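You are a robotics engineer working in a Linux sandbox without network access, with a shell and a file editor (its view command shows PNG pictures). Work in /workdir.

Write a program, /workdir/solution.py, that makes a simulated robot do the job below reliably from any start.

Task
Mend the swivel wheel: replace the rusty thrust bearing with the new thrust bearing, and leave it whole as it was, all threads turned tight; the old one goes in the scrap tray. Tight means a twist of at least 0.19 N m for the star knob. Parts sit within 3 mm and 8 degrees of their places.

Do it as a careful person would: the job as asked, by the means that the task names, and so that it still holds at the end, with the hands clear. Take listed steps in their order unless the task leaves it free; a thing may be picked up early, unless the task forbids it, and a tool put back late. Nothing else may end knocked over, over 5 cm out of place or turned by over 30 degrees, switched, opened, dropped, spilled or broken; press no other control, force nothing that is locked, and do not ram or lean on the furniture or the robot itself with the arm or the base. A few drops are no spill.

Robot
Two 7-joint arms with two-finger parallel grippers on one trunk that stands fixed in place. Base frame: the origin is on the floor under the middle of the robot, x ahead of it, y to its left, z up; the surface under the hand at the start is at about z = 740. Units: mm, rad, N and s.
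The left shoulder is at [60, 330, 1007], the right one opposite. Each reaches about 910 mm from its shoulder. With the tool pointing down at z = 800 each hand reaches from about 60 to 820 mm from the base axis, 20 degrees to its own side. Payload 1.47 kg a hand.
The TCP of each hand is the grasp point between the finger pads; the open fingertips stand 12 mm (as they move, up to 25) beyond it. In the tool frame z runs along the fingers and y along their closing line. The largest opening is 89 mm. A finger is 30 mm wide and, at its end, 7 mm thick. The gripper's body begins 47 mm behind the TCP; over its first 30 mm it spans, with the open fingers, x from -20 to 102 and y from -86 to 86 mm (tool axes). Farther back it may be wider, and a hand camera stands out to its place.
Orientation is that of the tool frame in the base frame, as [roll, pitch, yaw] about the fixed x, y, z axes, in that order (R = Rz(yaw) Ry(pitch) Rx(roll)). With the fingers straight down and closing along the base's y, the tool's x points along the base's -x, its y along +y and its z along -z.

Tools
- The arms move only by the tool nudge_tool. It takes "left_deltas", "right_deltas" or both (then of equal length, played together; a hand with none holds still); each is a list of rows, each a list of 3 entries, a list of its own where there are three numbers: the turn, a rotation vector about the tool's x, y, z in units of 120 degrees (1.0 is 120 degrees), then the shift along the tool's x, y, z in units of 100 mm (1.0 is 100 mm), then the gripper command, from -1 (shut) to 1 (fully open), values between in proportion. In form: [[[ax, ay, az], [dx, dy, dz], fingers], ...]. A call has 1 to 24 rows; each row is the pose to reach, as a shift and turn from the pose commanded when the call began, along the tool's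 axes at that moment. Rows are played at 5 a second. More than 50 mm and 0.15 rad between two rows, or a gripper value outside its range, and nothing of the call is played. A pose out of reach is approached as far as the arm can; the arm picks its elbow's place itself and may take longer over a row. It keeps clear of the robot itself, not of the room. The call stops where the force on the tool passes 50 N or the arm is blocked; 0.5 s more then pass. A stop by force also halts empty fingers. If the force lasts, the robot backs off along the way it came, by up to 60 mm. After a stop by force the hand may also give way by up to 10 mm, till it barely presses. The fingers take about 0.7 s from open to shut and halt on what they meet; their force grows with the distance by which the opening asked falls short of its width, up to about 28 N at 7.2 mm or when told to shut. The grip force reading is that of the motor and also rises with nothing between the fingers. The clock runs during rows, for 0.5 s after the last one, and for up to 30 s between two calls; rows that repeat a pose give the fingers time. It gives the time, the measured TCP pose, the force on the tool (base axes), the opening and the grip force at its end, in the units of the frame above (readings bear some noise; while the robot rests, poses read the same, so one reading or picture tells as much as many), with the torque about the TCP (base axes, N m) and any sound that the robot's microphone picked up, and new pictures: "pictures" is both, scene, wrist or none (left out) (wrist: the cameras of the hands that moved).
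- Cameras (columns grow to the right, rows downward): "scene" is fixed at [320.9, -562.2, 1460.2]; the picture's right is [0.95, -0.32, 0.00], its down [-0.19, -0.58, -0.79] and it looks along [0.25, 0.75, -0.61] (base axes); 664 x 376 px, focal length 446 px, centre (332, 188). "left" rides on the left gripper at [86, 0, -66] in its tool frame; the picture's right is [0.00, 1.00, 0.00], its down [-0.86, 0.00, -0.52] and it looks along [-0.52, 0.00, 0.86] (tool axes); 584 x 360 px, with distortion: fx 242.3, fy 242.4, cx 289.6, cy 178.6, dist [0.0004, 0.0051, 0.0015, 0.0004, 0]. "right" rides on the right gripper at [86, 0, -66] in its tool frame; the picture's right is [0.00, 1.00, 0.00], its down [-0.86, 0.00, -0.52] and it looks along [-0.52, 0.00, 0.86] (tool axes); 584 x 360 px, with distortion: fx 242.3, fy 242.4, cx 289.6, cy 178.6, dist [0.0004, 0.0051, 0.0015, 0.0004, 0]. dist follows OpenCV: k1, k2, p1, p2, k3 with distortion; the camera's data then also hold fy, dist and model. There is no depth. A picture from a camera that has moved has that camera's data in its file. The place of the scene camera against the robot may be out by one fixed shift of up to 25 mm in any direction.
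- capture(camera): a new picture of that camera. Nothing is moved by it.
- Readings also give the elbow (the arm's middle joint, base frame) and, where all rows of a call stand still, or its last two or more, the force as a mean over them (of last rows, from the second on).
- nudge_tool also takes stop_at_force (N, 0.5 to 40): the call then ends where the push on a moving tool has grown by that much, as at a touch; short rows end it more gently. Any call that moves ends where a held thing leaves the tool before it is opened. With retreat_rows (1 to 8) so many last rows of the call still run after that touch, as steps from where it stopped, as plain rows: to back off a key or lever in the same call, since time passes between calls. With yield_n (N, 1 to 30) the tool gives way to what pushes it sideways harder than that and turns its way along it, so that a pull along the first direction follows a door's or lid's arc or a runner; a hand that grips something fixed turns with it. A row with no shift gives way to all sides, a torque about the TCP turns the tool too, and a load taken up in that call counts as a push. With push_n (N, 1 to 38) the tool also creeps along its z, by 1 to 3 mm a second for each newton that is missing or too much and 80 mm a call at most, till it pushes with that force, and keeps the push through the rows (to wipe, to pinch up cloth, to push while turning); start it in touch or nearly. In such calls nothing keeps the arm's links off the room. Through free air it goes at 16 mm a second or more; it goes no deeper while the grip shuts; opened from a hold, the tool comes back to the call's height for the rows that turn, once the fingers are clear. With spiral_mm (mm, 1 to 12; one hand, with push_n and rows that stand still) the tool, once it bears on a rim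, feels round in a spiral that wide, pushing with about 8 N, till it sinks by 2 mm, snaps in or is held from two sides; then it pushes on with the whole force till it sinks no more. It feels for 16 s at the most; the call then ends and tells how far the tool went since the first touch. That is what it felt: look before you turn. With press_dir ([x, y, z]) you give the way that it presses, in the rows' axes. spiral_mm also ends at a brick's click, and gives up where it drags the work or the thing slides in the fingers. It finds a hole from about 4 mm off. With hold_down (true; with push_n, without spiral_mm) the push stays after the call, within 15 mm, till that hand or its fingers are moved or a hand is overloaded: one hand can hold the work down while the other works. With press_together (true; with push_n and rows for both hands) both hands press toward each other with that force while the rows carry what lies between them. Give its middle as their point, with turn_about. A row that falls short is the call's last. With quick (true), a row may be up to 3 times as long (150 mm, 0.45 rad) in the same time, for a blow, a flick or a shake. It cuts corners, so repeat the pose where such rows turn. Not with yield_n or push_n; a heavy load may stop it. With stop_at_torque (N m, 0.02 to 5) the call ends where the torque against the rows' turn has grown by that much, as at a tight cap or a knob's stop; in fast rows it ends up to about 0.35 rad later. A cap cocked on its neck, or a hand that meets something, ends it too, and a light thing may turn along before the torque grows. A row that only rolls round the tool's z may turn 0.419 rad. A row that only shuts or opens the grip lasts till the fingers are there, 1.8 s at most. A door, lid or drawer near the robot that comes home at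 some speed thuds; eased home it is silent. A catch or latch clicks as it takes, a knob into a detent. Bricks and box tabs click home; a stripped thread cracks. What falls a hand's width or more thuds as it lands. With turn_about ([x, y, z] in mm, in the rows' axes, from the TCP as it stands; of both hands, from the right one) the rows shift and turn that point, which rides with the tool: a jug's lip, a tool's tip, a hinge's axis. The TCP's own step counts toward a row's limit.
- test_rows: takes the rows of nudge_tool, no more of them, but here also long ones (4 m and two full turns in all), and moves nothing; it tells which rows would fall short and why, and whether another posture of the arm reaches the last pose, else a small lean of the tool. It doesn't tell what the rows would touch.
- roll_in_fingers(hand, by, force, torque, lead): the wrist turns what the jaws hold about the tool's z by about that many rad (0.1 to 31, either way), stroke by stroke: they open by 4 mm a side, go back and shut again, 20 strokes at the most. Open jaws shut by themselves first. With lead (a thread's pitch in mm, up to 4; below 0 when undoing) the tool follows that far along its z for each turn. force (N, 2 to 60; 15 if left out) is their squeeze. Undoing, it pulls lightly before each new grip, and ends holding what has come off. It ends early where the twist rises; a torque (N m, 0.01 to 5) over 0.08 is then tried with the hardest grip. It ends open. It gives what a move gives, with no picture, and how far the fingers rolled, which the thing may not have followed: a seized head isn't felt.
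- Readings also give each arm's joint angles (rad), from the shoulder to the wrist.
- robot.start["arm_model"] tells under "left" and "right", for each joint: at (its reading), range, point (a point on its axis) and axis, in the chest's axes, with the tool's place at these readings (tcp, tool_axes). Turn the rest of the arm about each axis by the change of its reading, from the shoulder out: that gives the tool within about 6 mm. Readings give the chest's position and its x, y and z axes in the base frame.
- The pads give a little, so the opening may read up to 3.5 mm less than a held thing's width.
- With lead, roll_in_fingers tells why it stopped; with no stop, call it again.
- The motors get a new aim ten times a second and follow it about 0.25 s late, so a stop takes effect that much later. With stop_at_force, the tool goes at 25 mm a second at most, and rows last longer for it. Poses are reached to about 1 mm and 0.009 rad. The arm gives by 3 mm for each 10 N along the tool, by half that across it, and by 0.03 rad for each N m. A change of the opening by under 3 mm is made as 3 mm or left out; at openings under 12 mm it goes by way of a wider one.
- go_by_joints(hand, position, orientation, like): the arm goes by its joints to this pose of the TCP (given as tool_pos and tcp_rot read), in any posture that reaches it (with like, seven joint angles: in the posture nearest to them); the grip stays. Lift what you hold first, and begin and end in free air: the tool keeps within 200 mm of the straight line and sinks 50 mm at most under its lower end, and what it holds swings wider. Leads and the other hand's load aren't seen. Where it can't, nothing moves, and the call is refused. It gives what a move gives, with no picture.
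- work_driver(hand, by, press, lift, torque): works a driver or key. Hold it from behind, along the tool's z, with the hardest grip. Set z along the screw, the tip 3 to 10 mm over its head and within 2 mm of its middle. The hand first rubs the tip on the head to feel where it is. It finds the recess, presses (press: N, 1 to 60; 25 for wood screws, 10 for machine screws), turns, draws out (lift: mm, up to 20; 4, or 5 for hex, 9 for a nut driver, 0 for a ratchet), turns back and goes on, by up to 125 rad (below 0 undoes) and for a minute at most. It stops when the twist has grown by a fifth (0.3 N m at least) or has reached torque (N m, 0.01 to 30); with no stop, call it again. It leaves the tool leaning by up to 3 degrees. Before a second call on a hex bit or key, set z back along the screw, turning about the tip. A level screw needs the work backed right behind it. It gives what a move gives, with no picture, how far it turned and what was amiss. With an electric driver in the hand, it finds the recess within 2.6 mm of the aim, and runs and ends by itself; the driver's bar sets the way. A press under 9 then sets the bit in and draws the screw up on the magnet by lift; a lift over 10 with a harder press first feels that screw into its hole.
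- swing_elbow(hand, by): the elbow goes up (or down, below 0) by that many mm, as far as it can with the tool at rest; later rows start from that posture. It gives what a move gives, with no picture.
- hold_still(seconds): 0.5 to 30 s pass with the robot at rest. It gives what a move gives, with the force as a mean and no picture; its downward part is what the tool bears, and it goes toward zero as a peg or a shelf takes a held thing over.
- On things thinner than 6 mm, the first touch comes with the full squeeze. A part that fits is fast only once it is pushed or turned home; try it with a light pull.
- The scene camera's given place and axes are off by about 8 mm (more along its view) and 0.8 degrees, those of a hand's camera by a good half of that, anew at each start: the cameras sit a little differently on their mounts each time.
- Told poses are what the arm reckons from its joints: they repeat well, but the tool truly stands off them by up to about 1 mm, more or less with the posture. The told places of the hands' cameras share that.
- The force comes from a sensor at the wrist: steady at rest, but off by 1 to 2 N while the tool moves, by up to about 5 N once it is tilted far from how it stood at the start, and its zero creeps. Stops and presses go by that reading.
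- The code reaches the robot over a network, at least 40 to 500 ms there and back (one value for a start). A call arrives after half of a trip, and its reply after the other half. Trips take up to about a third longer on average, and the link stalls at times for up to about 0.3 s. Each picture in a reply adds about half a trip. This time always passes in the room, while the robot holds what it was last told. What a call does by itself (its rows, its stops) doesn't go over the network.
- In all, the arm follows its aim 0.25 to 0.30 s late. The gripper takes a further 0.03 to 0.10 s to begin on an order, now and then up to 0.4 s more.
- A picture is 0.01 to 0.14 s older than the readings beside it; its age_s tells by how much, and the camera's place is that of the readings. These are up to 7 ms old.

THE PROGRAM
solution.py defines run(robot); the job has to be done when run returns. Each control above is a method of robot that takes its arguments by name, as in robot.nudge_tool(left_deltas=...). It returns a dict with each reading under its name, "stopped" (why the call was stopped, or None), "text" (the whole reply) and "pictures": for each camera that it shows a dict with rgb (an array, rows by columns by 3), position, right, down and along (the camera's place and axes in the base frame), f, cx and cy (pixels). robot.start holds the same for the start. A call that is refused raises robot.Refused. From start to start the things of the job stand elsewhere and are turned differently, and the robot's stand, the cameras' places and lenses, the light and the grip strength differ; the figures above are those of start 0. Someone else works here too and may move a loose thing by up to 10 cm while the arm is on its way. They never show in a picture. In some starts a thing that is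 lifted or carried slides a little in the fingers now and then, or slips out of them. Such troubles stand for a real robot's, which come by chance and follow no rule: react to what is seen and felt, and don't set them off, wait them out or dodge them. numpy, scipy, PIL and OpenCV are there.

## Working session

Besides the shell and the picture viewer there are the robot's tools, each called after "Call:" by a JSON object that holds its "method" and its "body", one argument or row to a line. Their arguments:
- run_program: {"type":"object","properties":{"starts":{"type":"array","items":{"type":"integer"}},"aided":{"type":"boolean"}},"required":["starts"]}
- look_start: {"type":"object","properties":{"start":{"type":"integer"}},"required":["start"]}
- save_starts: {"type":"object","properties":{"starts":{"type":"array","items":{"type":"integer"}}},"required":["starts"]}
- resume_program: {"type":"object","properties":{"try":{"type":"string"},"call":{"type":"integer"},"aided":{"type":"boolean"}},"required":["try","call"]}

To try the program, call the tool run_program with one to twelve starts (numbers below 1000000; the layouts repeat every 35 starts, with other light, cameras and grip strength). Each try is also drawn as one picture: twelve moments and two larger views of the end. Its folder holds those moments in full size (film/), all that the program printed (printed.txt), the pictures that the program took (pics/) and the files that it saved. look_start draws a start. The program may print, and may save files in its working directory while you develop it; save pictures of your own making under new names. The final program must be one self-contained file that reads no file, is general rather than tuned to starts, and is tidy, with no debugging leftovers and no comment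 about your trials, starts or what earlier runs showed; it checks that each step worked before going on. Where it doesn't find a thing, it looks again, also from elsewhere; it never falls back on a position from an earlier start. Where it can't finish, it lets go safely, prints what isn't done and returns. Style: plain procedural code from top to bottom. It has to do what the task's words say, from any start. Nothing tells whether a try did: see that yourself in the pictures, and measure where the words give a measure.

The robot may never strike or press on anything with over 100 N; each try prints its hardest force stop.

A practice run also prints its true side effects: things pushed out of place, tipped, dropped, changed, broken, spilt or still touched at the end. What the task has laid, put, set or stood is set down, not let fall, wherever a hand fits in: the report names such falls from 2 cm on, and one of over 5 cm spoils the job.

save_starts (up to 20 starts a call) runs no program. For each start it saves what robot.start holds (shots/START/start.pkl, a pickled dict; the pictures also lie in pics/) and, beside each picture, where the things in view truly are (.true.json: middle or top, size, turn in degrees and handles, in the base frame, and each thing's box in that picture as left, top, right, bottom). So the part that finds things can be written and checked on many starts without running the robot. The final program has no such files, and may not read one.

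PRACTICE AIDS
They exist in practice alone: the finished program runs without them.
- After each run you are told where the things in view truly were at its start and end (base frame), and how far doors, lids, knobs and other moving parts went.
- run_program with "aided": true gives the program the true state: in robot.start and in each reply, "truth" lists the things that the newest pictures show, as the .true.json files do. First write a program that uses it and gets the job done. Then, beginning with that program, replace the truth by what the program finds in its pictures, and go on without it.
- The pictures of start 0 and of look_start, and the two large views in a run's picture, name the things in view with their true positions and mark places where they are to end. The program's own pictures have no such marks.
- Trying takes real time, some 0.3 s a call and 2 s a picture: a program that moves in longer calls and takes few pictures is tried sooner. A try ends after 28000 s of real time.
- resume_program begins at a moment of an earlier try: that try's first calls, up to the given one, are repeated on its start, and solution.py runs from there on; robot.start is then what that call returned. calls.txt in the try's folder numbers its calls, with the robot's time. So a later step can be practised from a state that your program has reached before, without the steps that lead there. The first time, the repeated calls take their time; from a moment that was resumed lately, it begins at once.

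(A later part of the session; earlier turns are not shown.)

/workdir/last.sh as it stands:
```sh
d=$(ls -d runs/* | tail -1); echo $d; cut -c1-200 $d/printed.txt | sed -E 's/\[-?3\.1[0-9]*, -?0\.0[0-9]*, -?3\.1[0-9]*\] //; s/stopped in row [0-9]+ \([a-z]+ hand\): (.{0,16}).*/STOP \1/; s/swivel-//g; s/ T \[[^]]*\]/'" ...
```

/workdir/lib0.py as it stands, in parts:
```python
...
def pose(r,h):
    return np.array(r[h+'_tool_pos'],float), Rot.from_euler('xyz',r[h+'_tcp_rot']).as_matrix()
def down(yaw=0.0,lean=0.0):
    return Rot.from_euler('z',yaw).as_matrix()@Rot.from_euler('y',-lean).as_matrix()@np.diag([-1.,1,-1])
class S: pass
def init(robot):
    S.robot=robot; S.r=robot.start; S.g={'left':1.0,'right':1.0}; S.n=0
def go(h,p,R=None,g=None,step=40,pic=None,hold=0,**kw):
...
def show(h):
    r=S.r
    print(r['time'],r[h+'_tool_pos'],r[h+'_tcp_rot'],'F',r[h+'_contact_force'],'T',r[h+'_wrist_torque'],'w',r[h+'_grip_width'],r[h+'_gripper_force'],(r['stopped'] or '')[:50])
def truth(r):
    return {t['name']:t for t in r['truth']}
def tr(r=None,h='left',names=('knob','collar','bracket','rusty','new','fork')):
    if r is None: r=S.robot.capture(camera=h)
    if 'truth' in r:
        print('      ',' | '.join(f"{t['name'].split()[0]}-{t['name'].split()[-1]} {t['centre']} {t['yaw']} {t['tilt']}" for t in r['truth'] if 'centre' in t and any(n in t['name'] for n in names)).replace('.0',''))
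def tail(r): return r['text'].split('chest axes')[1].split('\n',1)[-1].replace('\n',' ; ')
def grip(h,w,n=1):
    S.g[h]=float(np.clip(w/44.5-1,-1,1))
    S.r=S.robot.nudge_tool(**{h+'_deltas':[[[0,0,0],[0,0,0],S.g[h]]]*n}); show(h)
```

Call:
{"method": "resume_program", "body": {
  "try": "runs/006_start0",
  "call": 112,
  "aided": true
}}

```text
start 0: the program ran to its end; ended at 566 s after 140 calls; force stops 0; side effects: ca fork tipped; ca fork was pushed out of place; ca knob is still touched; ca worn was dropped, not set down; picture: runs/007_start0/film.png
truly, at the start (base frame, mm): new thrust bearing middle [594.0, 264.0, 758.0], turned -144.0 degrees; swivel bracket middle [575.0, 115.0, 898.0], turned -90.0 degrees; height collar middle [575.0, 100.0, 925.0], turned -90.0 degrees; star knob middle [575.0, 100.0, 945.0], turned -90.0 degrees; rusty thrust bearing middle [575.0, 100.0, 871.0], turned -90.0 degrees; scrap top [575.0, -125.0, 756.0], turned -90.0 degrees; swivel wheel fork middle [575.0, 68.0, 848.0], turned -90.0 degrees
truly, at the end (base frame, mm): new thrust bearing middle [579.0, 76.0, 771.0], turned 102.0 degrees; swivel bracket middle [583.0, 45.0, 817.0], turned 64.0 degrees; height collar middle [576.0, 101.0, 768.0], turned -14.0 degrees; star knob middle [574.0, 100.0, 978.0], turned 0.0 degrees; rusty thrust bearing middle [687.0, -38.0, 772.0], turned 104.0 degrees; scrap top [575.0, -125.0, 756.0], turned -90.0 degrees; swivel wheel fork middle [474.0, 67.0, 779.0], turned -90.0 degrees; swivel wheel kit board middle [615.0, 100.0, 800.0], turned -90.0 degrees; scrap tray middle [575.0, -125.0, 766.0], turned -90.0 degrees; swivel wheel leaflet middle [907.0, 179.0, 873.0], turned -92.0 degrees
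, 3.135] F [0.0, 0.0, -0.2] T [0.01, 0.0, 0.0] w 39.6 27.9 
467.0 [575.5, 100.4, 899.4] [-3.14, -0.004, 3.135] F [0.0, 0.1, 0.4] T [-0.01, -0.01, 0.01] w 54.7 0.1 
       new-bearing [578, 85, 772] 101 90 | swivel-fork [474, 67, 779] -90 110
474.9 [640.5, 360.0, 791.3] [-3.138, 0.0, 3.14] F [-0.9, -0.8, -0.1] T [0.02, -0.03, 0.01] w 59.2 27.5 
       swivel-bracket [575, 114, 978] -90 0
off 0 0 [575.1, 114.3, 989.8]
485.0 [574.9, 114.0, 935.2] [3.14, 0.002, -3.14] F [0.2, 0.0, -2.3] T [-0.01, 0.03, 0.0] w 58.8 27.7 
       swivel-bracket [575, 114, 914] -90 0 | swivel-fork [474, 67, 779] -90 110
off 1.5 0 [576.2, 113.7, 990.3]
493.0 [577.2, 114.7, 935.0] [3.14, 0.002, -3.14] F [0.0, 0.1, -2.3] T [-0.02, 0.01, 0.01] w 58.8 27.8 
       swivel-bracket [577, 114, 914] -90 0 | swivel-fork [474, 67, 779] -90 110
off 0 -1.5 [575.6, 113.8, 989.4]
501.0 [574.6, 111.9, 934.5] [3.14, 0.002, -3.14] F [-0.1, 0.1, -2.1] T [-0.02, -0.01, 0.0] w 58.8 27.9 
       swivel-bracket [574, 112, 914] -90 0 | swivel-fork [474, 67, 779] -90 110
off -2.5 0 [572.4, 113.9, 990.6]
508.9 [572.7, 114.9, 934.6] [3.14, 0.002, -3.14] F [-0.1, 0.1, -2.3] T [-0.02, -0.02, 0.01] w 58.8 27.7 
       swivel-bracket [572, 115, 914] -90 0 | swivel-fork [474, 67, 779] -90 110
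off 0 2.5 [574.9, 116.4, 989.9]
517.0 [575.0, 117.6, 934.4] [3.138, 0.002, -3.14] F [0.1, -0.1, -2.4] T [0.01, 0.01, 0.01] w 58.8 27.9 
       swivel-bracket [575, 118, 914] -90 0 | swivel-fork [474, 67, 779] -90 110
off 3.5 0 [578.1, 114.7, 990.1]
525.0 [578.9, 114.6, 935.0] [3.14, 0.002, -3.14] F [0.1, 0.1, -2.4] T [-0.02, 0.01, 0.0] w 58.8 28.1 
       swivel-bracket [578, 115, 914] -90 0 | swivel-fork [474, 67, 779] -90 110
533.2 [574.8, 114.6, 909.1] [3.14, 0.002, -3.14] F [0.2, 0.0, -2.2] T [0.0, 0.02, 0.01] w 58.8 28.0 
534.3 [574.9, 114.2, 910.0] [3.14, 0.002, -3.14] F [-0.3, 0.2, 0.3] T [-0.03, -0.04, 0.0] w 79.6 0.0 
       swivel-bracket [583, 45, 817] 64 113 | swivel-fork [474, 67, 779] -90 110
541.2 [530.4, 269.9, 778.6] [3.14, 0.002, -3.14] F [0.0, 0.0, 0.6] T [0.02, 0.01, 0.01] w 29.9 28.4 
       height-collar [576, 101, 970] -90 0
550.7 [575.4, 100.0, 935.7] [3.14, 0.002, -3.14] F [0.1, 0.2, 0.4] T [-0.01, 0.02, 0.01] w 29.9 28.1 
551.9 [575.0, 99.2, 935.9] [3.14, 0.002, -3.14] F [0.0, 0.0, 0.4] T [0.01, 0.0, 0.0] w 50.0 0.0 
       height-collar [576, 101, 767] -13 83
561.0 [531.3, 350.2, 788.1] [3.139, 0.002, -3.14] F [-0.1, 0.1, 0.3] T [0.01, -0.01, 0.01] w 43.5 27.4 
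       star-knob [574, 100, 978] 0 1
```

```bash
cd /workdir; bash last.sh 62 ' '
```

```text
runs/007_start0
341.6 [572.1, 100.2, 995.1] [-3.142, 0.522, -3.136] F [-0.1, 0.3, -0.1]  w 55.9 0.0 
347.1 [572.1, 100.4, 895.1] [3.14, 0.518, 3.138] F [-0.7, 0.8, -0.2]  w 30.4 24.3 
350.0 [572.5, 99.4, 949.0] [3.141, 0.52, 3.138] F [-0.5, 0.0, -4.1]  w 29.6 25.0 
       rusty-bearing [575, 100, 986] -92 9
351.7 [572.1, 99.7, 950.0] [-3.14, 0.52, 3.14] F [-0.2, 0.5, -0.3]  w 55.6 0.1 
356.9 [572.8, 104.0, 895.4] [3.11, 0.518, 3.13] F [-2.0, 7.1, 2.5]  w 34.3 24.8 
358.1 [571.3, 99.0, 908.4] [3.138, 0.519, 3.134] F [-0.3, 0.8, -0.2]  w 16.0 24.0 STOP the held thing l
       rusty-bearing [687, -38, 772] 104 90
359.8 [571.3, 99.1, 908.4] [3.136, 0.519, 3.134] F [-0.2, 0.5, -0.4]  w 55.6 0.1 
363.6 [567.1, 99.5, 895.5] [3.138, 0.517, 3.14] F [0.3, 1.3, -0.2]  w 16.0 27.5 
365.1 [566.3, 99.3, 896.5] [3.131, 0.513, 3.134] F [0.3, -0.5, -9.3]  w 16.0 27.8 STOP the force on the
       rusty-bearing [687, -38, 772] 104 90
368.1 [567.3, 99.2, 895.8] [3.128, 0.509, 3.133] F [-0.2, 0.4, -0.3]  w 55.6 0.0 
372.6 [571.6, 101.0, 895.7] [-3.131, 0.534, -3.135] F [-1.5, 2.5, 4.1]  w 16.0 27.9 
375.5 [572.3, 100.3, 948.9] [-3.133, 0.532, -3.136] F [0.0, 0.5, -8.9]  w 16.0 27.4 
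       rusty-bearing [687, -38, 772] 104 90
377.2 [572.8, 99.2, 948.7] [-3.122, 0.529, -3.131] F [-0.3, 0.6, 0.2]  w 55.6 0.0 
       rusty-bearing [687, -38, 772] 104 90
387.5 [572.0, -125.1, 783.0] [-3.124, 0.527, -3.131] F [-0.5, 0.6, 1.0]  w 55.6 0.0 STOP the force on the
       rusty-bearing [687, -38, 772] 104 90
389.6 [572.0, -125.2, 783.0] [-3.124, 0.527, -3.131] F [-0.1, 0.4, 0.2]  w 55.6 0.0 
       rusty-bearing [687, -38, 772] 104 90
401.5 [593.5, 263.4, 777.9] [3.14, 0.008, -2.937] F [-0.3, 0.2, 0.3]  w 39.6 28.0 
       new-bearing [594, 263, 758] -145 0
       new-bearing [575, 100, 970] -157 1
off 0 0 [575.5, 100.0, 977.4]
412.3 [576.1, 100.4, 930.5] F [-0.2, 0.3, -0.3]  w 39.6 27.4 
       new-bearing [576, 100, 910] -157 1 | fork [474, 67, 779] -90 110
off 1.5 0 [576.8, 98.7, 978.8]
420.7 [576.9, 100.9, 929.5] F [-0.1, 0.1, -0.3]  w 39.6 27.7 
       new-bearing [577, 101, 909] -157 1 | fork [474, 67, 779] -90 110
off 0 -1.5 [575.6, 98.2, 977.7]
428.1 [576.2, 98.7, 929.4] F [-0.1, 0.1, -0.3]  w 39.6 28.1 
       new-bearing [576, 98, 909] -157 1 | fork [474, 67, 779] -90 110
off -2.5 0 [573.3, 100.2, 977.4]
435.6 [573.3, 99.9, 930.2] F [0.0, 0.2, -0.4]  w 39.6 27.7 
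       new-bearing [573, 100, 910] -157 1 | fork [474, 67, 779] -90 110
off 0 2.5 [575.8, 102.3, 978.2]
443.1 [575.3, 102.4, 930.2] F [-0.1, 0.1, -0.3]  w 39.6 27.4 
       new-bearing [576, 102, 910] -157 1 | fork [474, 67, 779] -90 110
off 3.5 0 [579.4, 100.4, 977.9]
450.5 [579.3, 99.8, 929.9] F [0.2, 0.1, -0.3]  w 39.6 27.6 
       new-bearing [579, 100, 910] -157 1 | fork [474, 67, 779] -90 110
off 0 -3.5 [575.5, 96.9, 977.1]
457.9 [575.8, 96.1, 930.5] F [-0.1, 0.1, -0.3]  w 39.6 28.1 
       new-bearing [576, 96, 910] -157 1 | fork [474, 67, 779] -90 110
465.9 [575.5, 100.4, 899.1] F [0.0, 0.0, -0.2]  w 39.6 27.9 
467.0 [575.5, 100.4, 899.4] F [0.0, 0.1, 0.4]  w 54.7 0.1 
       new-bearing [578, 85, 772] 101 90 | fork [474, 67, 779] -90 110
474.9 [640.5, 360.0, 791.3] F [-0.9, -0.8, -0.1]  w 59.2 27.5 
       bracket [575, 114, 978] -90 0
off 0 0 [575.1, 114.3, 989.8]
485.0 [574.9, 114.0, 935.2] F [0.2, 0.0, -2.3]  w 58.8 27.7 
       bracket [575, 114, 914] -90 0 | fork [474, 67, 779] -90 110
off 1.5 0 [576.2, 113.7, 990.3]
493.0 [577.2, 114.7, 935.0] F [0.0, 0.1, -2.3]  w 58.8 27.8 
       bracket [577, 114, 914] -90 0 | fork [474, 67, 779] -90 110
off 0 -1.5 [575.6, 113.8, 989.4]
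501.0 [574.6, 111.9, 934.5] F [-0.1, 0.1, -2.1]  w 58.8 27.9 
       bracket [574, 112, 914] -90 0 | fork [474, 67, 779] -90 110
off -2.5 0 [572.4, 113.9, 990.6]
508.9 [572.7, 114.9, 934.6] F [-0.1, 0.1, -2.3]  w 58.8 27.7 
252 566.2 s capture
```

```bash
cd /workdir
cat > e5.py <<'E'
def need(w):
    if abs(S.r['left_grip_width']-w)>2.5: raise RuntimeError('width')
def run(robot):
    try: job(robot)
    except RuntimeError as e: print('ABORT',e); tr()
def job(robot):
    init(robot)
    h='left'
    R=down(0,0.52)
    tr()
    go(h,[505,100,1000]); go(h,[575,100,1000],R,g=0.25)
    p=np.array([575+7,100,866.5+7.5])-24*R[:,2]
    go(h,p+[-15,0,70]); go(h,p+[0,0,15],step=10); go(h,p,step=3)
    grip(h,0); need(40)
    go(h,p+[0,0,95],step=5,stop_at_force=10); tr(names=['rusty']); need(40)
    go(h,p+[0,-225,95]); need(40); go(h,p+[0,-225,-95]); need(40)
    go(h,p+[0,-225,-115],step=2.5,stop_at_force=3); tr(names=['rusty'])
    grip(h,55); go(h,p+[0,-225,120]); tr(names=['rusty'])
    go(h,[594,264,1000],down(0.2),g=0.3); go(h,[594,264,800]); go(h,[594,264,778],step=5); grip(h,0); need(40)
    go(h,[594,264,990]); go(h,[575.5,100,990],down()); tr(names=['new'])
    for dx,dy in [(0,0),(-2,0),(0,2),(3.5,0)]:
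        need(40)
        go(h,[575.5+dx,100+dy,985]);go(h,[575.5+dx,100+dy,978]); print('off',dx,dy,S.r['left_tool_pos'])
        go(h,[575.5+dx,100+dy,930],step=4,stop_at_force=5); tr(names=['new','fork']); need(40)
        p,_=pose(S.r,h); go(h,[p[0],p[1],985],step=10)
    need(40)
    go(h,[575.5,100,978]); go(h,[575.5,100,899],step=4,stop_at_force=6); grip(h,55); tr(names=['new','fork'])
    go(h,[575,100,1000]); go(h,[640,359,1000],down(),g=1); go(h,[640,359,792]); grip(h,0); go(h,[640,359,1000]); need(59); go(h,[575,114.5,1000]); tr(names=['bracket'])
    for dx,dy in [(0,0),(-2,0),(0,2),(3.5,0)]:
        need(59)
        go(h,[575+dx,114.5+dy,998]);go(h,[575+dx,114.5+dy,990]); print('off',dx,dy,S.r['left_tool_pos'])
        go(h,[575+dx,114.5+dy,935],step=4,stop_at_force=5); tr(names=['bracket','fork']); need(59)
        p,_=pose(S.r,h); go(h,[p[0],p[1],998],step=10)
    need(59)
    go(h,[575,114.5,990]); go(h,[575,114.5,910],step=4,stop_at_force=6); grip(h,80); tr(names=['bracket','fork'])
    go(h,[575,114.5,1000]); go(h,[530,269,1000],g=0.1); go(h,[530,269,779]); grip(h,0); go(h,[530,269,990]); need(30); go(h,[574.5,99.5,990]); tr(names=['collar'])
    go(h,[574.5,99.5,978]); go(h,[574.5,99.5,935],step=4,stop_at_force=6); grip(h,50); tr(names=['collar'])
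    go(h,[575,100,1000]); go(h,[531,349,1000],g=0.5); go(h,[531,349,788]); grip(h,0); go(h,[531,349,1000]); need(44); go(h,[576,100,1000]); tr(names=['knob'])
    go(h,[576,100,988]); go(h,[576,100,965],step=2,stop_at_force=4); tr(names=['knob','fork']); need(44)
    for i in range(3):
        S.r=robot.roll_in_fingers(hand=h,by=[3,12,31][i],force=25,lead=1.75,torque=0.3); show(h); print(tail(S.r)); tr()
E
cat lib0.py e5.py > solution.py
```

```text
(no output)
```

Call:
{"method": "resume_program", "body": {
  "try": "runs/005_start0",
  "call": 102,
  "aided": true
}}

```text
start 0: the program ran to its end; ended at 624 s after 105 calls; force stops 0; side effects: none; picture: runs/008_start0/film.png
truly, at the start (base frame, mm): new thrust bearing middle [594.0, 264.0, 758.0], turned -144.0 degrees; swivel bracket middle [575.0, 115.0, 898.0], turned -90.0 degrees; height collar middle [575.0, 100.0, 925.0], turned -90.0 degrees; star knob middle [575.0, 100.0, 945.0], turned -90.0 degrees; rusty thrust bearing middle [575.0, 100.0, 871.0], turned -90.0 degrees; scrap top [575.0, -125.0, 756.0], turned -90.0 degrees; swivel wheel fork middle [575.0, 68.0, 848.0], turned -90.0 degrees
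truly, at the end (base frame, mm): new thrust bearing middle [575.0, 100.0, 871.0], turned -153.0 degrees; swivel bracket middle [574.0, 114.0, 898.0], turned -89.0 degrees; height collar middle [575.0, 100.0, 925.0], turned -88.0 degrees; star knob middle [575.0, 100.0, 947.0], turned -29.0 degrees; rusty thrust bearing middle [575.0, -125.0, 762.0], turned -90.0 degrees; scrap top [575.0, -125.0, 756.0], turned -90.0 degrees; swivel wheel fork middle [575.0, 68.0, 848.0], turned -90.0 degrees; swivel wheel kit board middle [615.0, 100.0, 800.0], turned -90.0 degrees; scrap tray middle [575.0, -125.0, 766.0], turned -90.0 degrees; swivel wheel leaflet middle [907.0, 179.0, 873.0], turned -92.0 degrees
90 0
off 3.5 0 [578.9, 114.4, 989.9]
437.5 [577.5, 115.2, 970.2] [3.14, -0.002, 3.141] F [-0.9, 0.1, -1.1] T [-0.04, 0.03, -0.01] w 58.8 27.9 stopped in row 8 (left hand): the force on the too
       swivel-bracket [578, 115, 951] -90 1 | swivel-fork [576, 69, 848] -90 1
445.2 [575.4, 114.5, 916.9] [3.14, -0.002, 3.141] F [-0.5, 0.7, -1.8] T [-0.06, 0.01, 0.0] w 58.8 27.4 stopped in row 21 (left hand): the force on the to
446.4 [575.5, 114.5, 917.1] [3.14, 0.0, 3.141] F [0.3, 0.3, 0.4] T [-0.05, 0.06, 0.01] w 79.6 0.1 
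       swivel-bracket [576, 114, 898] -90 0 | swivel-fork [575, 68, 848] -90 0
454.8 [531.0, 270.0, 779.9] [3.14, 0.0, 3.141] F [-0.7, 0.5, 2.6] T [-0.02, 0.03, -0.01] w 29.9 28.2 
       height-collar [575, 100, 968] -90 0
462.8 [575.4, 100.3, 946.8] [3.138, 0.0, 3.141] F [0.2, 0.5, 1.0] T [0.0, -0.01, 0.0] w 29.9 28.1 stopped in row 10 (left hand): the force on the to
464.0 [575.3, 100.2, 946.7] [3.138, 0.0, 3.141] F [-0.1, 0.0, 0.1] T [0.0, -0.01, 0.0] w 50.0 0.2 
       height-collar [575, 100, 925] -90 0
473.0 [531.4, 350.4, 789.0] [3.14, 0.0, 3.141] F [0.0, -0.1, 0.4] T [0.03, 0.0, 0.01] w 43.5 27.3 
       star-knob [575, 101, 972] 0 1
482.4 [576.2, 100.2, 983.8] [-3.138, -0.006, 3.142] F [0.1, 1.0, 0.9] T [-0.07, 0.03, 0.0] w 43.5 28.0 stopped in row 5 (left hand): the force on the too
       star-knob [575, 100, 956] 0 0 | swivel-fork [575, 68, 848] -90 0
505.7 [575.8, 100.3, 983.0] [-3.13, -0.007, -3.006] F [0.2, 0.0, 0.2] T [0.01, 0.03, 0.01] w 64.8 0.1 
fingers rolled: 3.002 ; strokes: 3
       new-bearing [576, 100, 871] -154 0 | swivel-bracket [576, 114, 898] -89 0 | height-collar [576, 100, 925] -89 0 | star-knob [576, 100, 955] -171 0 | rusty-bearing [575, -125, 762] -90 0 | swivel-fork [575, 68, 848] -91 0
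557.9 [575.2, 101.4, 979.8] [3.138, -0.01, -2.438] F [-0.3, 0.1, 0.3] T [-0.01, -0.05, 0.0] w 64.8 0.1 
fingers rolled: 12.008 ; strokes: 5
       new-bearing [575, 100, 871] -153 0 | swivel-bracket [575, 114, 898] -89 0 | height-collar [575, 100, 925] -88 0 | star-knob [575, 100, 951] -139 0 | rusty-bearing [575, -125, 762] -90 0 | swivel-fork [575, 68, 848] -90 0
624.0 [574.8, 100.5, 975.8] [3.142, -0.005, 2.639] F [0.2, 0.1, 0.2] T [-0.01, 0.03, 0.0] w 64.8 0.0 
fingers rolled: 16.93 ; strokes: 6
       new-bearing [575, 100, 871] -153 0 | swivel-bracket [574, 114, 898] -89 0 | height-collar [575, 100, 925] -88 0 | star-knob [575, 100, 947] -29 0 | rusty-bearing [575, -125, 762] -90 0 | swivel-fork [575, 68, 848] -90 0
```

```bash
cd /workdir; bash last.sh 52 ' '
```

```text
runs/008_start0
       new-bearing [594, 264, 758] -144 0 | bracket [640, 359, 773] -90 0 | height-collar [531, 269, 758] -90 0 | star-knob [531, 349, 765] -1 0 | rusty-bearing [575, 101, 871] -90 0 | f
334.3 [570.1, 100.2, 895.4] [3.141, 0.522, -3.138] F [-0.1, 0.2, -0.3]  w 40.0 27.3 
338.8 [570.1, 100.2, 989.8] [3.141, 0.522, -3.138] F [-0.2, 0.7, -1.0]  w 40.0 27.9 
       rusty-bearing [575, 100, 965] -90 0
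346.1 [570.7, -125.3, 786.4] [-3.142, 0.524, -3.138] F [-0.1, 0.5, -0.1]  w 40.0 28.1 STOP the force on the
       rusty-bearing [575, -125, 762] -90 0
348.4 [569.5, -124.8, 785.1] [-3.142, 0.522, -3.138] F [0.0, 0.8, -0.2]  w 55.3 0.0 
       rusty-bearing [575, -125, 762] -90 0
359.2 [594.5, 264.0, 778.0] [3.14, 0.002, -2.946] F [-0.5, 0.2, 0.2]  w 39.6 28.0 
       new-bearing [575, 99, 971] -155 0
off 0 0 [574.8, 100.0, 977.9]
368.2 [575.5, 100.4, 930.3] F [-0.3, 0.2, -0.6]  w 39.6 28.0 
       new-bearing [575, 100, 910] -155 0 | fork [575, 68, 848] -90 0
off -2 0 [574.1, 100.3, 977.6]
375.6 [573.6, 100.4, 930.3] F [1.3, -0.2, -0.2]  w 39.6 27.4 
       new-bearing [573, 100, 910] -155 0 | fork [574, 68, 848] -90 1
off 0 2 [575.3, 101.7, 978.4]
383.1 [575.4, 101.3, 929.9] F [0.0, -2.9, 0.5]  w 39.6 27.8 
       new-bearing [575, 101, 910] -155 1 | fork [575, 69, 848] -90 0
off 3.5 0 [579.1, 100.3, 978.4]
390.4 [578.4, 100.5, 947.4] F [-0.7, 0.8, 0.6]  w 39.6 27.7 STOP the force on the
       new-bearing [578, 100, 927] -156 6 | fork [576, 68, 848] -90 1
396.1 [576.6, 100.3, 947.4] F [-0.7, 0.3, 0.9]  w 39.6 27.3 STOP the force on the
397.2 [576.6, 100.3, 947.3] F [-0.3, 0.0, 0.3]  w 54.7 0.1 
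       new-bearing [576, 100, 927] -156 6 | fork [575, 68, 848] -90 0
404.8 [639.3, 359.5, 792.0] F [0.3, 2.1, 0.3]  w 58.8 28.1 
       bracket [575, 114, 983] -90 0
off 0 0 [575.0, 113.7, 989.7]
414.9 [575.3, 114.4, 935.1] F [-0.3, 0.5, -2.4]  w 58.8 28.0 
       bracket [575, 114, 916] -90 0 | fork [575, 68, 848] -90 0
off -2 0 [572.9, 113.5, 989.9]
422.9 [573.7, 115.0, 934.8] F [0.4, 0.1, -2.4]  w 58.8 27.9 
       bracket [574, 115, 916] -90 0 | fork [575, 68, 848] -90 0
off 0 2 [574.8, 116.7, 990.7]
430.9 [574.7, 115.7, 935.0] F [-1.1, -2.8, -1.8]  w 58.8 28.7 
       bracket [575, 116, 916] -90 0 | fork [575, 69, 848] -90 0
off 3.5 0 [578.9, 114.4, 989.9]
437.5 [577.5, 115.2, 970.2] F [-0.9, 0.1, -1.1]  w 58.8 27.9 STOP the force on the
       bracket [578, 115, 951] -90 1 | fork [576, 69, 848] -90 1
445.2 [575.4, 114.5, 916.9] F [-0.5, 0.7, -1.8]  w 58.8 27.4 STOP the force on the
446.4 [575.5, 114.5, 917.1] F [0.3, 0.3, 0.4]  w 79.6 0.1 
       bracket [576, 114, 898] -90 0 | fork [575, 68, 848] -90 0
454.8 [531.0, 270.0, 779.9] F [-0.7, 0.5, 2.6]  w 29.9 28.2 
       height-collar [575, 100, 968] -90 0
462.8 [575.4, 100.3, 946.8] F [0.2, 0.5, 1.0]  w 29.9 28.1 STOP the force on the
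464.0 [575.3, 100.2, 946.7] F [-0.1, 0.0, 0.1]  w 50.0 0.2 
       height-collar [575, 100, 925] -90 0
473.0 [531.4, 350.4, 789.0] F [0.0, -0.1, 0.4]  w 43.5 27.3 
       star-knob [575, 101, 972] 0 1
482.4 [576.2, 100.2, 983.8] F [0.1, 1.0, 0.9]  w 43.5 28.0 STOP the force on the
       star-knob [575, 100, 956] 0 0 | fork [575, 68, 848] -90 0
505.7 [575.8, 100.3, 983.0] [-3.13, -0.007, -3.006] F [0.2, 0.0, 0.2]  w 64.8 0.1 
207 624.2 s capture
```

```bash
cd /workdir
cat > e6.py <<'E'
def run(robot):
    init(robot)
    h='left'
    S.r=robot.roll_in_fingers(hand=h,by=31,force=25,lead=1.75,torque=0.3); show(h); print(tail(S.r)); tr(names=['knob','bracket','fork'])
    p,R=pose(S.r,h)
    go(h,[575,100,969],down(0.6),g=0.45)
    grip(h,0,3)
    for k in range(12):
        S.r=robot.nudge_tool(left_deltas=[[[0,0,0.03/2.094],[0,0,0],-1]]*3); show(h)
        if abs(S.r['left_wrist_torque'][2])>0.4: break
    tr(names=['knob','bracket','fork'])
    grip(h,65)
    tr(names=['knob','bracket','fork'])
E
cat lib0.py e6.py > solution.py
```

```text
(no output)
```

Call:
{"method": "resume_program", "body": {
  "try": "runs/008_start0",
  "call": 207,
  "aided": true
}}

```text
start 0: the program ran to its end; ended at 669 s after 9 calls; force stops 0; side effects: none; picture: runs/009_start0/film.png
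truly, at the start (base frame, mm): new thrust bearing middle [594.0, 264.0, 758.0], turned -144.0 degrees; swivel bracket middle [575.0, 115.0, 898.0], turned -90.0 degrees; height collar middle [575.0, 100.0, 925.0], turned -90.0 degrees; star knob middle [575.0, 100.0, 945.0], turned -90.0 degrees; rusty thrust bearing middle [575.0, 100.0, 871.0], turned -90.0 degrees; scrap top [575.0, -125.0, 756.0], turned -90.0 degrees; swivel wheel fork middle [575.0, 68.0, 848.0], turned -90.0 degrees
truly, at the end (base frame, mm): new thrust bearing middle [575.0, 100.0, 871.0], turned -154.0 degrees; swivel bracket middle [575.0, 114.0, 898.0], turned -90.0 degrees; height collar middle [575.0, 100.0, 925.0], turned -90.0 degrees; star knob middle [575.0, 100.0, 945.0], turned -1.0 degrees; rusty thrust bearing middle [575.0, -125.0, 762.0], turned -90.0 degrees; scrap top [575.0, -125.0, 756.0], turned -90.0 degrees; swivel wheel fork middle [575.0, 68.0, 848.0], turned -90.0 degrees; swivel wheel kit board middle [615.0, 100.0, 800.0], turned -90.0 degrees; scrap tray middle [575.0, -125.0, 766.0], turned -90.0 degrees; swivel wheel leaflet middle [907.0, 179.0, 873.0], turned -92.0 degrees
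660.6 [575.6, 101.3, 969.9] [3.136, 0.005, -2.122] F [-0.1, 0.0, 0.1] T [0.0, -0.01, 0.01] w 64.4 0.1 the twist at the wrist rose to the torque asked fo
fingers rolled: 5.079 ; strokes: 4 ; stopped: the twist at the wrist rose to the torque asked for
       swivel-bracket [574, 114, 898] -89 0 | star-knob [575, 100, 945] 1 0 | swivel-fork [575, 68, 848] -89 0
664.0 [575.2, 100.1, 968.7] [3.14, 0.0, -2.543] F [-1.7, 0.7, 0.4] T [0.06, 0.07, 0.02] w 44.4 27.6 
665.4 [575.3, 100.3, 968.7] [3.142, 0.002, -2.56] F [0.8, 0.9, 0.0] T [-0.02, -0.02, 0.26] w 44.4 27.5 
666.7 [575.3, 100.2, 968.7] [3.141, 0.002, -2.583] F [0.9, 2.4, 0.2] T [0.01, 0.01, 0.52] w 44.4 27.3 
       swivel-bracket [575, 114, 898] -90 0 | star-knob [575, 100, 945] -1 0 | swivel-fork [575, 68, 848] -91 0
668.2 [574.9, 99.4, 968.5] [3.14, 0.002, -2.601] F [0.1, -0.1, 0.2] T [0.01, 0.01, 0.0] w 65.3 0.0 
       swivel-bracket [575, 114, 898] -90 0 | star-knob [575, 100, 945] -1 0 | swivel-fork [575, 68, 848] -90 0
```

```bash
cd /workdir
cat > e7.py <<'E'
def run(robot):
    init(robot)
    T=truth(robot.start)
    c=np.array(T['star knob']['centre']); nb=np.array(T['new thrust bearing']['centre'])
    h='left' if c[1]>=0 else 'right'; s=1 if h=='left' else -1
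    o='right' if h=='left' else 'left'
    go(o,[300,-s*400,1150],down(-s*0.6))
    log=[robot.start]
    def snap(p,R,g=None):
        go(h,p,R,g=g); r=robot.capture(camera=h); log.append(r)
    snap([c[0]-80,c[1],1040],down())
    snap([c[0]-30,c[1],1000],down())
    snap([c[0],c[1],985],down())
    snap([c[0]-10,c[1],985],down(s*0.8))
    snap([c[0],c[1],990],down(s*1.57))
    snap([c[0],c[1],990],down(s*3.1))
    snap([c[0],c[1],990],down(s*4.6))
    go(h,[c[0]-30,c[1],1000],down(s*3)); go(h,[c[0]-80,c[1],1000],down(s*1.5)); go(h,[c[0]-100,c[1],1000],down())
    snap([c[0]-70,c[1],930],down(0,0.6))
    snap([c[0]-80,c[1]+s*50,900],down(0,0.7))
    go(h,[c[0]-180,c[1],950],down())
    for w in (89,60,44,30):
        snap([c[0]-200,c[1],900],down(),g=w/44.5-1)
    print(robot.test_rows(**{h+'_deltas':[[[0,0,0],[-1,0,0],1],[[0,0,0],[-6,0,0],1]]}))
    print(robot.test_rows(**{h+'_deltas':[[[0,0,0],[-1,0,0],1]]}))
    pickle.dump(log,open('log.pkl','wb'))
E
cat lib0.py e7.py > solution.py
```

```text
(no output)
```

Call:
{"method": "run_program", "body": {
  "starts": [2,4,6,23],
  "aided": true
}}

```text
start 2: the program ran to its end; ended at 44 s after 33 calls; force stops 0; side effects: none; picture: runs/010_start2/film.png
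truly, at the start (base frame, mm): new thrust bearing middle [613.0, 139.0, 758.0], turned 131.0 degrees; swivel bracket middle [575.0, 65.0, 898.0], turned -90.0 degrees; height collar middle [575.0, 50.0, 925.0], turned -90.0 degrees; star knob middle [575.0, 50.0, 945.0], turned -90.0 degrees; rusty thrust bearing middle [575.0, 50.0, 871.0], turned -90.0 degrees; scrap top [575.0, -175.0, 756.0], turned -90.0 degrees; swivel wheel fork middle [575.0, 18.0, 848.0], turned -90.0 degrees; scrap tray middle [575.0, -175.0, 766.0], turned -90.0 degrees
truly, at the end (base frame, mm): new thrust bearing middle [613.0, 139.0, 758.0], turned 131.0 degrees; swivel bracket middle [575.0, 65.0, 898.0], turned -90.0 degrees; height collar middle [575.0, 50.0, 925.0], turned -90.0 degrees; star knob middle [575.0, 50.0, 945.0], turned -90.0 degrees; rusty thrust bearing middle [575.0, 50.0, 871.0], turned -90.0 degrees; scrap top [575.0, -175.0, 756.0], turned -90.0 degrees; swivel wheel fork middle [575.0, 18.0, 848.0], turned -90.0 degrees; swivel wheel kit board middle [615.0, 50.0, 800.0], turned -90.0 degrees; scrap tray middle [575.0, -175.0, 766.0], turned -90.0 degrees
 [752.0, 764.0]}, {'name': 'swivel bracket', 'centre': [575.0, 65.0, 898.0], 'size': [59.0, 56.0, 42.0], 'yaw': -90.0, 'tilt': 0, 'foot_top_z': [877.0, 919.0]}, {'name': 'height collar', 'centre': [575.0, 50.0, 925.0], 'size': [30.0, 30.0, 12.0], 'yaw': -90.0, 'tilt': 0, 'foot_top_z': [919.0, 931.0]}, {'name': 'star knob', 'centre': [575.0, 50.0, 945.0], 'size': [46.0, 44.0, 26.0], 'yaw': -90.0, 'tilt': 0, 'foot_top_z': [932.0, 958.0]}, {'name': 'rusty thrust bearing', 'centre': [575.0, 50.0, 871.0], 'size': [40.0, 40.0, 12.0], 'yaw': -90.0, 'tilt': 0, 'foot_top_z': [865.0, 877.0]}, {'name': 'scrap',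 'top': [575.0, -175.0, 756.0], 'size': [114.0, 114.0], 'yaw': -90.0}, {'name': 'swivel wheel fork', 'centre': [575.0, 18.0, 848.0], 'size': [116.0, 58.0, 192.0], 'yaw': -90.0, 'tilt': 0, 'foot_top_z': [752.0, 944.0]}, {'name': 'swivel wheel kit board', 'centre': [615.0, 50.0, 800.0], 'size': [640.0, 300.0, 120.0], 'yaw': -90.0, 'tilt': 0, 'foot_top_z': [740.0, 860.0]}, {'name': 'scrap tray', 'centre': [575.0, -175.0, 766.0], 'size': [120.0, 120.0, 28.0], 'yaw': -90.0, 'tilt': 0, 'foot_top_z': [752.0, 780.0]}], 'pictures': {}}
{'stopped': None, 'text': 'every row is in reach', 'every row is in reach': '', 'truth': [{'name': 'new thrust bearing', 'centre': [613.0, 139.0, 758.0], 'size': [40.0, 40.0, 12.0], 'yaw': 131.0, 'tilt': 0, 'foot_top_z': [752.0, 764.0]}, {'name': 'swivel bracket', 'centre': [575.0, 65.0, 898.0], 'size': [59.0, 56.0, 42.0], 'yaw': -90.0, 'tilt': 0, 'foot_top_z': [877.0, 919.0]}, {'name': 'height collar', 'centre': [575.0, 50.0, 925.0], 'size': [30.0, 30.0, 12.0], 'yaw': -90.0, 'tilt': 0, 'foot_top_z': [919.0, 931.0]}, {'name': 'star knob', 'centre': [575.0, 50.0, 945.0], 'size': [46.0, 44.0, 26.0], 'yaw': -90.0, 'tilt': 0, 'foot_top_z': [932.0, 958.0]}, {'name': 'rusty thrust bearing', 'centre': [575.0, 50.0, 871.0], 'size': [40.0, 40.0, 12.0], 'yaw': -90.0, 'tilt': 0, 'foot_top_z': [865.0, 877.0]}, {'name': 'scrap', 'top': [575.0, -175.0, 756.0], 'size': [114.0, 114.0], 'yaw': -90.0}, {'name': 'swivel wheel fork', 'centre': [575.0, 18.0, 848.0], 'size': [116.0, 58.0, 192.0], 'yaw': -90.0, 'tilt': 0, 'foot_top_z': [752.0, 944.0]}, {'name': 'swivel wheel kit board', 'centre': [615.0, 50.0, 800.0], 'size': [640.0, 300.0, 120.0], 'yaw': -90.0, 'tilt': 0, 'foot_top_z': [740.0, 860.0]}, {'name': 'scrap tray', 'centre': [575.0, -175.0, 766.0], 'size': [120.0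, 120.0, 28.0], 'yaw': -90.0, 'tilt': 0, 'foot_top_z': [752.0, 780.0]}], 'pictures': {}}

start 4: the program ran to its end; ended at 40 s after 33 calls; force stops 0; side effects: none; picture: runs/010_start4/film.png
truly, at the start (base frame, mm): new thrust bearing middle [493.0, 186.0, 758.0], turned 124.0 degrees; swivel bracket middle [575.0, 115.0, 898.0], turned -90.0 degrees; height collar middle [575.0, 100.0, 925.0], turned -90.0 degrees; star knob middle [575.0, 100.0, 945.0], turned -90.0 degrees; rusty thrust bearing middle [575.0, 100.0, 871.0], turned -90.0 degrees; scrap top [575.0, -125.0, 756.0], turned -90.0 degrees; swivel wheel fork middle [575.0, 68.0, 848.0], turned -90.0 degrees
truly, at the end (base frame, mm): new thrust bearing middle [493.0, 186.0, 758.0], turned 124.0 degrees; swivel bracket middle [575.0, 115.0, 898.0], turned -90.0 degrees; height collar middle [575.0, 100.0, 925.0], turned -90.0 degrees; star knob middle [575.0, 100.0, 945.0], turned -90.0 degrees; rusty thrust bearing middle [575.0, 100.0, 871.0], turned -90.0 degrees; scrap top [575.0, -125.0, 756.0], turned -90.0 degrees; swivel wheel fork middle [575.0, 68.0, 848.0], turned -90.0 degrees; swivel wheel kit board middle [615.0, 100.0, 800.0], turned -90.0 degrees; scrap tray middle [575.0, -125.0, 766.0], turned -90.0 degrees
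64.0]}, {'name': 'swivel bracket', 'centre': [575.0, 115.0, 898.0], 'size': [59.0, 56.0, 42.0], 'yaw': -90.0, 'tilt': 0, 'foot_top_z': [877.0, 919.0]}, {'name': 'height collar', 'centre': [575.0, 100.0, 925.0], 'size': [30.0, 30.0, 12.0], 'yaw': -90.0, 'tilt': 0, 'foot_top_z': [919.0, 931.0]}, {'name': 'star knob', 'centre': [575.0, 100.0, 945.0], 'size': [46.0, 44.0, 26.0], 'yaw': -90.0, 'tilt': 0, 'foot_top_z': [932.0, 958.0]}, {'name': 'rusty thrust bearing', 'centre': [575.0, 100.0, 871.0], 'size': [40.0, 40.0, 12.0], 'yaw': -90.0, 'tilt': 0, 'foot_top_z': [865.0, 877.0]}, {'name': 'scrap', 'top': [575.0, -125.0, 756.0], 'size': [114.0, 114.0], 'yaw': -90.0}, {'name': 'swivel wheel fork', 'centre': [575.0, 68.0, 848.0], 'size': [116.0, 58.0, 192.0], 'yaw': -90.0, 'tilt': 0, 'foot_top_z': [752.0, 944.0]}, {'name': 'swivel wheel kit board', 'centre': [615.0, 100.0, 800.0], 'size': [640.0, 300.0, 120.0], 'yaw': -90.0, 'tilt': 0, 'foot_top_z': [740.0, 860.0]}, {'name': 'scrap tray', 'centre': [575.0, -125.0, 766.0], 'size': [120.0, 120.0, 28.0], 'yaw': -90.0, 'tilt': 0, 'foot_top_z': [752.0, 780.0]}], 'pictures': {}}
{'stopped': None, 'text': 'every row is in reach', 'every row is in reach': '', 'truth': [{'name': 'new thrust bearing', 'centre': [493.0, 186.0, 758.0], 'size': [40.0, 40.0, 12.0], 'yaw': 124.0, 'tilt': 0, 'foot_top_z': [752.0, 764.0]}, {'name': 'swivel bracket', 'centre': [575.0, 115.0, 898.0], 'size': [59.0, 56.0, 42.0], 'yaw': -90.0, 'tilt': 0, 'foot_top_z': [877.0, 919.0]}, {'name': 'height collar', 'centre': [575.0, 100.0, 925.0], 'size': [30.0, 30.0, 12.0], 'yaw': -90.0, 'tilt': 0, 'foot_top_z': [919.0, 931.0]}, {'name': 'star knob', 'centre': [575.0, 100.0, 945.0], 'size': [46.0, 44.0, 26.0], 'yaw': -90.0, 'tilt': 0, 'foot_top_z': [932.0, 958.0]}, {'name':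 'rusty thrust bearing', 'centre': [575.0, 100.0, 871.0], 'size': [40.0, 40.0, 12.0], 'yaw': -90.0, 'tilt': 0, 'foot_top_z': [865.0, 877.0]}, {'name': 'scrap', 'top': [575.0, -125.0, 756.0], 'size': [114.0, 114.0], 'yaw': -90.0}, {'name': 'swivel wheel fork', 'centre': [575.0, 68.0, 848.0], 'size': [116.0, 58.0, 192.0], 'yaw': -90.0, 'tilt': 0, 'foot_top_z': [752.0, 944.0]}, {'name': 'swivel wheel kit board', 'centre': [615.0, 100.0, 800.0], 'size': [640.0, 300.0, 120.0], 'yaw': -90.0, 'tilt': 0, 'foot_top_z': [740.0, 860.0]}, {'name': 'scrap tray', 'centre': [575.0, -125.0, 766.0], 'size': [120.0, 120.0, 28.0], 'yaw': -90.0, 'tilt': 0, 'foot_top_z': [752.0, 780.0]}], 'pictures': {}}

start 6: the program ran to its end; ended at 39 s after 33 calls; force stops 0; side effects: none; picture: runs/010_start6/film.png
truly, at the start (base frame, mm): new thrust bearing middle [610.0, 85.0, 758.0], turned -63.0 degrees; swivel bracket middle [575.0, -35.0, 898.0], turned -90.0 degrees; height collar middle [575.0, -50.0, 925.0], turned -90.0 degrees; star knob middle [575.0, -50.0, 945.0], turned -90.0 degrees; rusty thrust bearing middle [575.0, -50.0, 871.0], turned -90.0 degrees; scrap top [575.0, -275.0, 756.0], turned -90.0 degrees; swivel wheel fork middle [575.0, -82.0, 848.0], turned -90.0 degrees
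truly, at the end (base frame, mm): new thrust bearing middle [610.0, 85.0, 758.0], turned -63.0 degrees; swivel bracket middle [575.0, -35.0, 898.0], turned -90.0 degrees; height collar middle [575.0, -50.0, 925.0], turned -90.0 degrees; star knob middle [575.0, -50.0, 945.0], turned -90.0 degrees; rusty thrust bearing middle [575.0, -50.0, 871.0], turned -90.0 degrees; scrap top [575.0, -275.0, 756.0], turned -90.0 degrees; swivel wheel fork middle [575.0, -82.0, 848.0], turned -90.0 degrees; swivel wheel kit board middle [615.0, -50.0, 800.0], turned -90.0 degrees; scrap tray middle [575.0, -275.0, 766.0], turned -90.0 degrees
4.0]}, {'name': 'swivel bracket', 'centre': [575.0, -35.0, 898.0], 'size': [59.0, 56.0, 42.0], 'yaw': -90.0, 'tilt': 0, 'foot_top_z': [877.0, 919.0]}, {'name': 'height collar', 'centre': [575.0, -50.0, 925.0], 'size': [30.0, 30.0, 12.0], 'yaw': -90.0, 'tilt': 0, 'foot_top_z': [919.0, 931.0]}, {'name': 'star knob', 'centre': [575.0, -50.0, 945.0], 'size': [46.0, 44.0, 26.0], 'yaw': -90.0, 'tilt': 0, 'foot_top_z': [932.0, 958.0]}, {'name': 'rusty thrust bearing', 'centre': [575.0, -50.0, 871.0], 'size': [40.0, 40.0, 12.0], 'yaw': -90.0, 'tilt': 0, 'foot_top_z': [865.0, 877.0]}, {'name': 'scrap', 'top': [575.0, -275.0, 756.0], 'size': [114.0, 114.0], 'yaw': -90.0}, {'name': 'swivel wheel fork', 'centre': [575.0, -82.0, 848.0], 'size': [116.0, 58.0, 192.0], 'yaw': -90.0, 'tilt': 0, 'foot_top_z': [752.0, 944.0]}, {'name': 'swivel wheel kit board', 'centre': [615.0, -50.0, 800.0], 'size': [640.0, 300.0, 120.0], 'yaw': -90.0, 'tilt': 0, 'foot_top_z': [740.0, 860.0]}, {'name': 'scrap tray', 'centre': [575.0, -275.0, 766.0], 'size': [120.0, 120.0, 28.0], 'yaw': -90.0, 'tilt': 0, 'foot_top_z': [752.0, 780.0]}], 'pictures': {}}
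{'stopped': None, 'text': 'every row is in reach', 'every row is in reach': '', 'truth': [{'name': 'new thrust bearing', 'centre': [610.0, 85.0, 758.0], 'size': [40.0, 40.0, 12.0], 'yaw': -63.0, 'tilt': 0, 'foot_top_z': [752.0, 764.0]}, {'name': 'swivel bracket', 'centre': [575.0, -35.0, 898.0], 'size': [59.0, 56.0, 42.0], 'yaw': -90.0, 'tilt': 0, 'foot_top_z': [877.0, 919.0]}, {'name': 'height collar', 'centre': [575.0, -50.0, 925.0], 'size': [30.0, 30.0, 12.0], 'yaw': -90.0, 'tilt': 0, 'foot_top_z': [919.0, 931.0]}, {'name': 'star knob', 'centre': [575.0, -50.0, 945.0], 'size': [46.0, 44.0, 26.0], 'yaw': -90.0, 'tilt': 0, 'foot_top_z': [932.0, 958.0]}, {'name': 'rusty thrust bearing', 'centre': [575.0, -50.0, 871.0], 'size': [40.0, 40.0, 12.0], 'yaw': -90.0, 'tilt': 0, 'foot_top_z': [865.0, 877.0]}, {'name': 'scrap', 'top': [575.0, -275.0, 756.0], 'size': [114.0, 114.0], 'yaw': -90.0}, {'name': 'swivel wheel fork', 'centre': [575.0, -82.0, 848.0], 'size': [116.0, 58.0, 192.0], 'yaw': -90.0, 'tilt': 0, 'foot_top_z': [752.0, 944.0]}, {'name': 'swivel wheel kit board', 'centre': [615.0, -50.0, 800.0], 'size': [640.0, 300.0, 120.0], 'yaw': -90.0, 'tilt': 0, 'foot_top_z': [740.0, 860.0]}, {'name': 'scrap tray', 'centre': [575.0, -275.0, 766.0], 'size': [120.0, 120.0, 28.0], 'yaw': -90.0, 'tilt': 0, 'foot_top_z': [752.0, 780.0]}], 'pictures': {}}

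start 23: the program ran to its end; ended at 41 s after 33 calls; force stops 0; side effects: none; picture: runs/010_start23/film.png
truly, at the start (base frame, mm): new thrust bearing middle [497.0, -70.0, 758.0], turned -39.0 degrees; swivel bracket middle [575.0, -35.0, 898.0], turned -90.0 degrees; height collar middle [575.0, -50.0, 925.0], turned -90.0 degrees; star knob middle [575.0, -50.0, 945.0], turned -90.0 degrees; rusty thrust bearing middle [575.0, -50.0, 871.0], turned -90.0 degrees; scrap top [575.0, -275.0, 756.0], turned -90.0 degrees; swivel wheel fork middle [575.0, -82.0, 848.0], turned -90.0 degrees
truly, at the end (base frame, mm): new thrust bearing middle [497.0, -70.0, 758.0], turned -39.0 degrees; swivel bracket middle [575.0, -35.0, 898.0], turned -90.0 degrees; height collar middle [575.0, -50.0, 925.0], turned -90.0 degrees; star knob middle [575.0, -50.0, 945.0], turned -90.0 degrees; rusty thrust bearing middle [575.0, -50.0, 871.0], turned -90.0 degrees; scrap top [575.0, -275.0, 756.0], turned -90.0 degrees; swivel wheel fork middle [575.0, -82.0, 848.0], turned -90.0 degrees; swivel wheel kit board middle [615.0, -50.0, 800.0], turned -90.0 degrees; scrap tray middle [575.0, -275.0, 766.0], turned -90.0 degrees
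.0]}, {'name': 'swivel bracket', 'centre': [575.0, -35.0, 898.0], 'size': [59.0, 56.0, 42.0], 'yaw': -90.0, 'tilt': 0, 'foot_top_z': [877.0, 919.0]}, {'name': 'height collar', 'centre': [575.0, -50.0, 925.0], 'size': [30.0, 30.0, 12.0], 'yaw': -90.0, 'tilt': 0, 'foot_top_z': [919.0, 931.0]}, {'name': 'star knob', 'centre': [575.0, -50.0, 945.0], 'size': [46.0, 44.0, 26.0], 'yaw': -90.0, 'tilt': 0, 'foot_top_z': [932.0, 958.0]}, {'name': 'rusty thrust bearing', 'centre': [575.0, -50.0, 871.0], 'size': [40.0, 40.0, 12.0], 'yaw': -90.0, 'tilt': 0, 'foot_top_z': [865.0, 877.0]}, {'name': 'scrap', 'top': [575.0, -275.0, 756.0], 'size': [114.0, 114.0], 'yaw': -90.0}, {'name': 'swivel wheel fork', 'centre': [575.0, -82.0, 848.0], 'size': [116.0, 58.0, 192.0], 'yaw': -90.0, 'tilt': 0, 'foot_top_z': [752.0, 944.0]}, {'name': 'swivel wheel kit board', 'centre': [615.0, -50.0, 800.0], 'size': [640.0, 300.0, 120.0], 'yaw': -90.0, 'tilt': 0, 'foot_top_z': [740.0, 860.0]}, {'name': 'scrap tray', 'centre': [575.0, -275.0, 766.0], 'size': [120.0, 120.0, 28.0], 'yaw': -90.0, 'tilt': 0, 'foot_top_z': [752.0, 780.0]}], 'pictures': {}}
{'stopped': None, 'text': 'every row is in reach', 'every row is in reach': '', 'truth': [{'name': 'new thrust bearing', 'centre': [497.0, -70.0, 758.0], 'size': [40.0, 40.0, 12.0], 'yaw': -39.0, 'tilt': 0, 'foot_top_z': [752.0, 764.0]}, {'name': 'swivel bracket', 'centre': [575.0, -35.0, 898.0], 'size': [59.0, 56.0, 42.0], 'yaw': -90.0, 'tilt': 0, 'foot_top_z': [877.0, 919.0]}, {'name': 'height collar', 'centre': [575.0, -50.0, 925.0], 'size': [30.0, 30.0, 12.0], 'yaw': -90.0, 'tilt': 0, 'foot_top_z': [919.0, 931.0]}, {'name': 'star knob', 'centre': [575.0, -50.0, 945.0], 'size': [46.0, 44.0, 26.0], 'yaw': -90.0, 'tilt': 0, 'foot_top_z': [932.0, 958.0]}, {'name':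 'rusty thrust bearing', 'centre': [575.0, -50.0, 871.0], 'size': [40.0, 40.0, 12.0], 'yaw': -90.0, 'tilt': 0, 'foot_top_z': [865.0, 877.0]}, {'name': 'scrap', 'top': [575.0, -275.0, 756.0], 'size': [114.0, 114.0], 'yaw': -90.0}, {'name': 'swivel wheel fork', 'centre': [575.0, -82.0, 848.0], 'size': [116.0, 58.0, 192.0], 'yaw': -90.0, 'tilt': 0, 'foot_top_z': [752.0, 944.0]}, {'name': 'swivel wheel kit board', 'centre': [615.0, -50.0, 800.0], 'size': [640.0, 300.0, 120.0], 'yaw': -90.0, 'tilt': 0, 'foot_top_z': [740.0, 860.0]}, {'name': 'scrap tray', 'centre': [575.0, -275.0, 766.0], 'size': [120.0, 120.0, 28.0], 'yaw': -90.0, 'tilt': 0, 'foot_top_z': [752.0, 780.0]}], 'pictures': {}}
```

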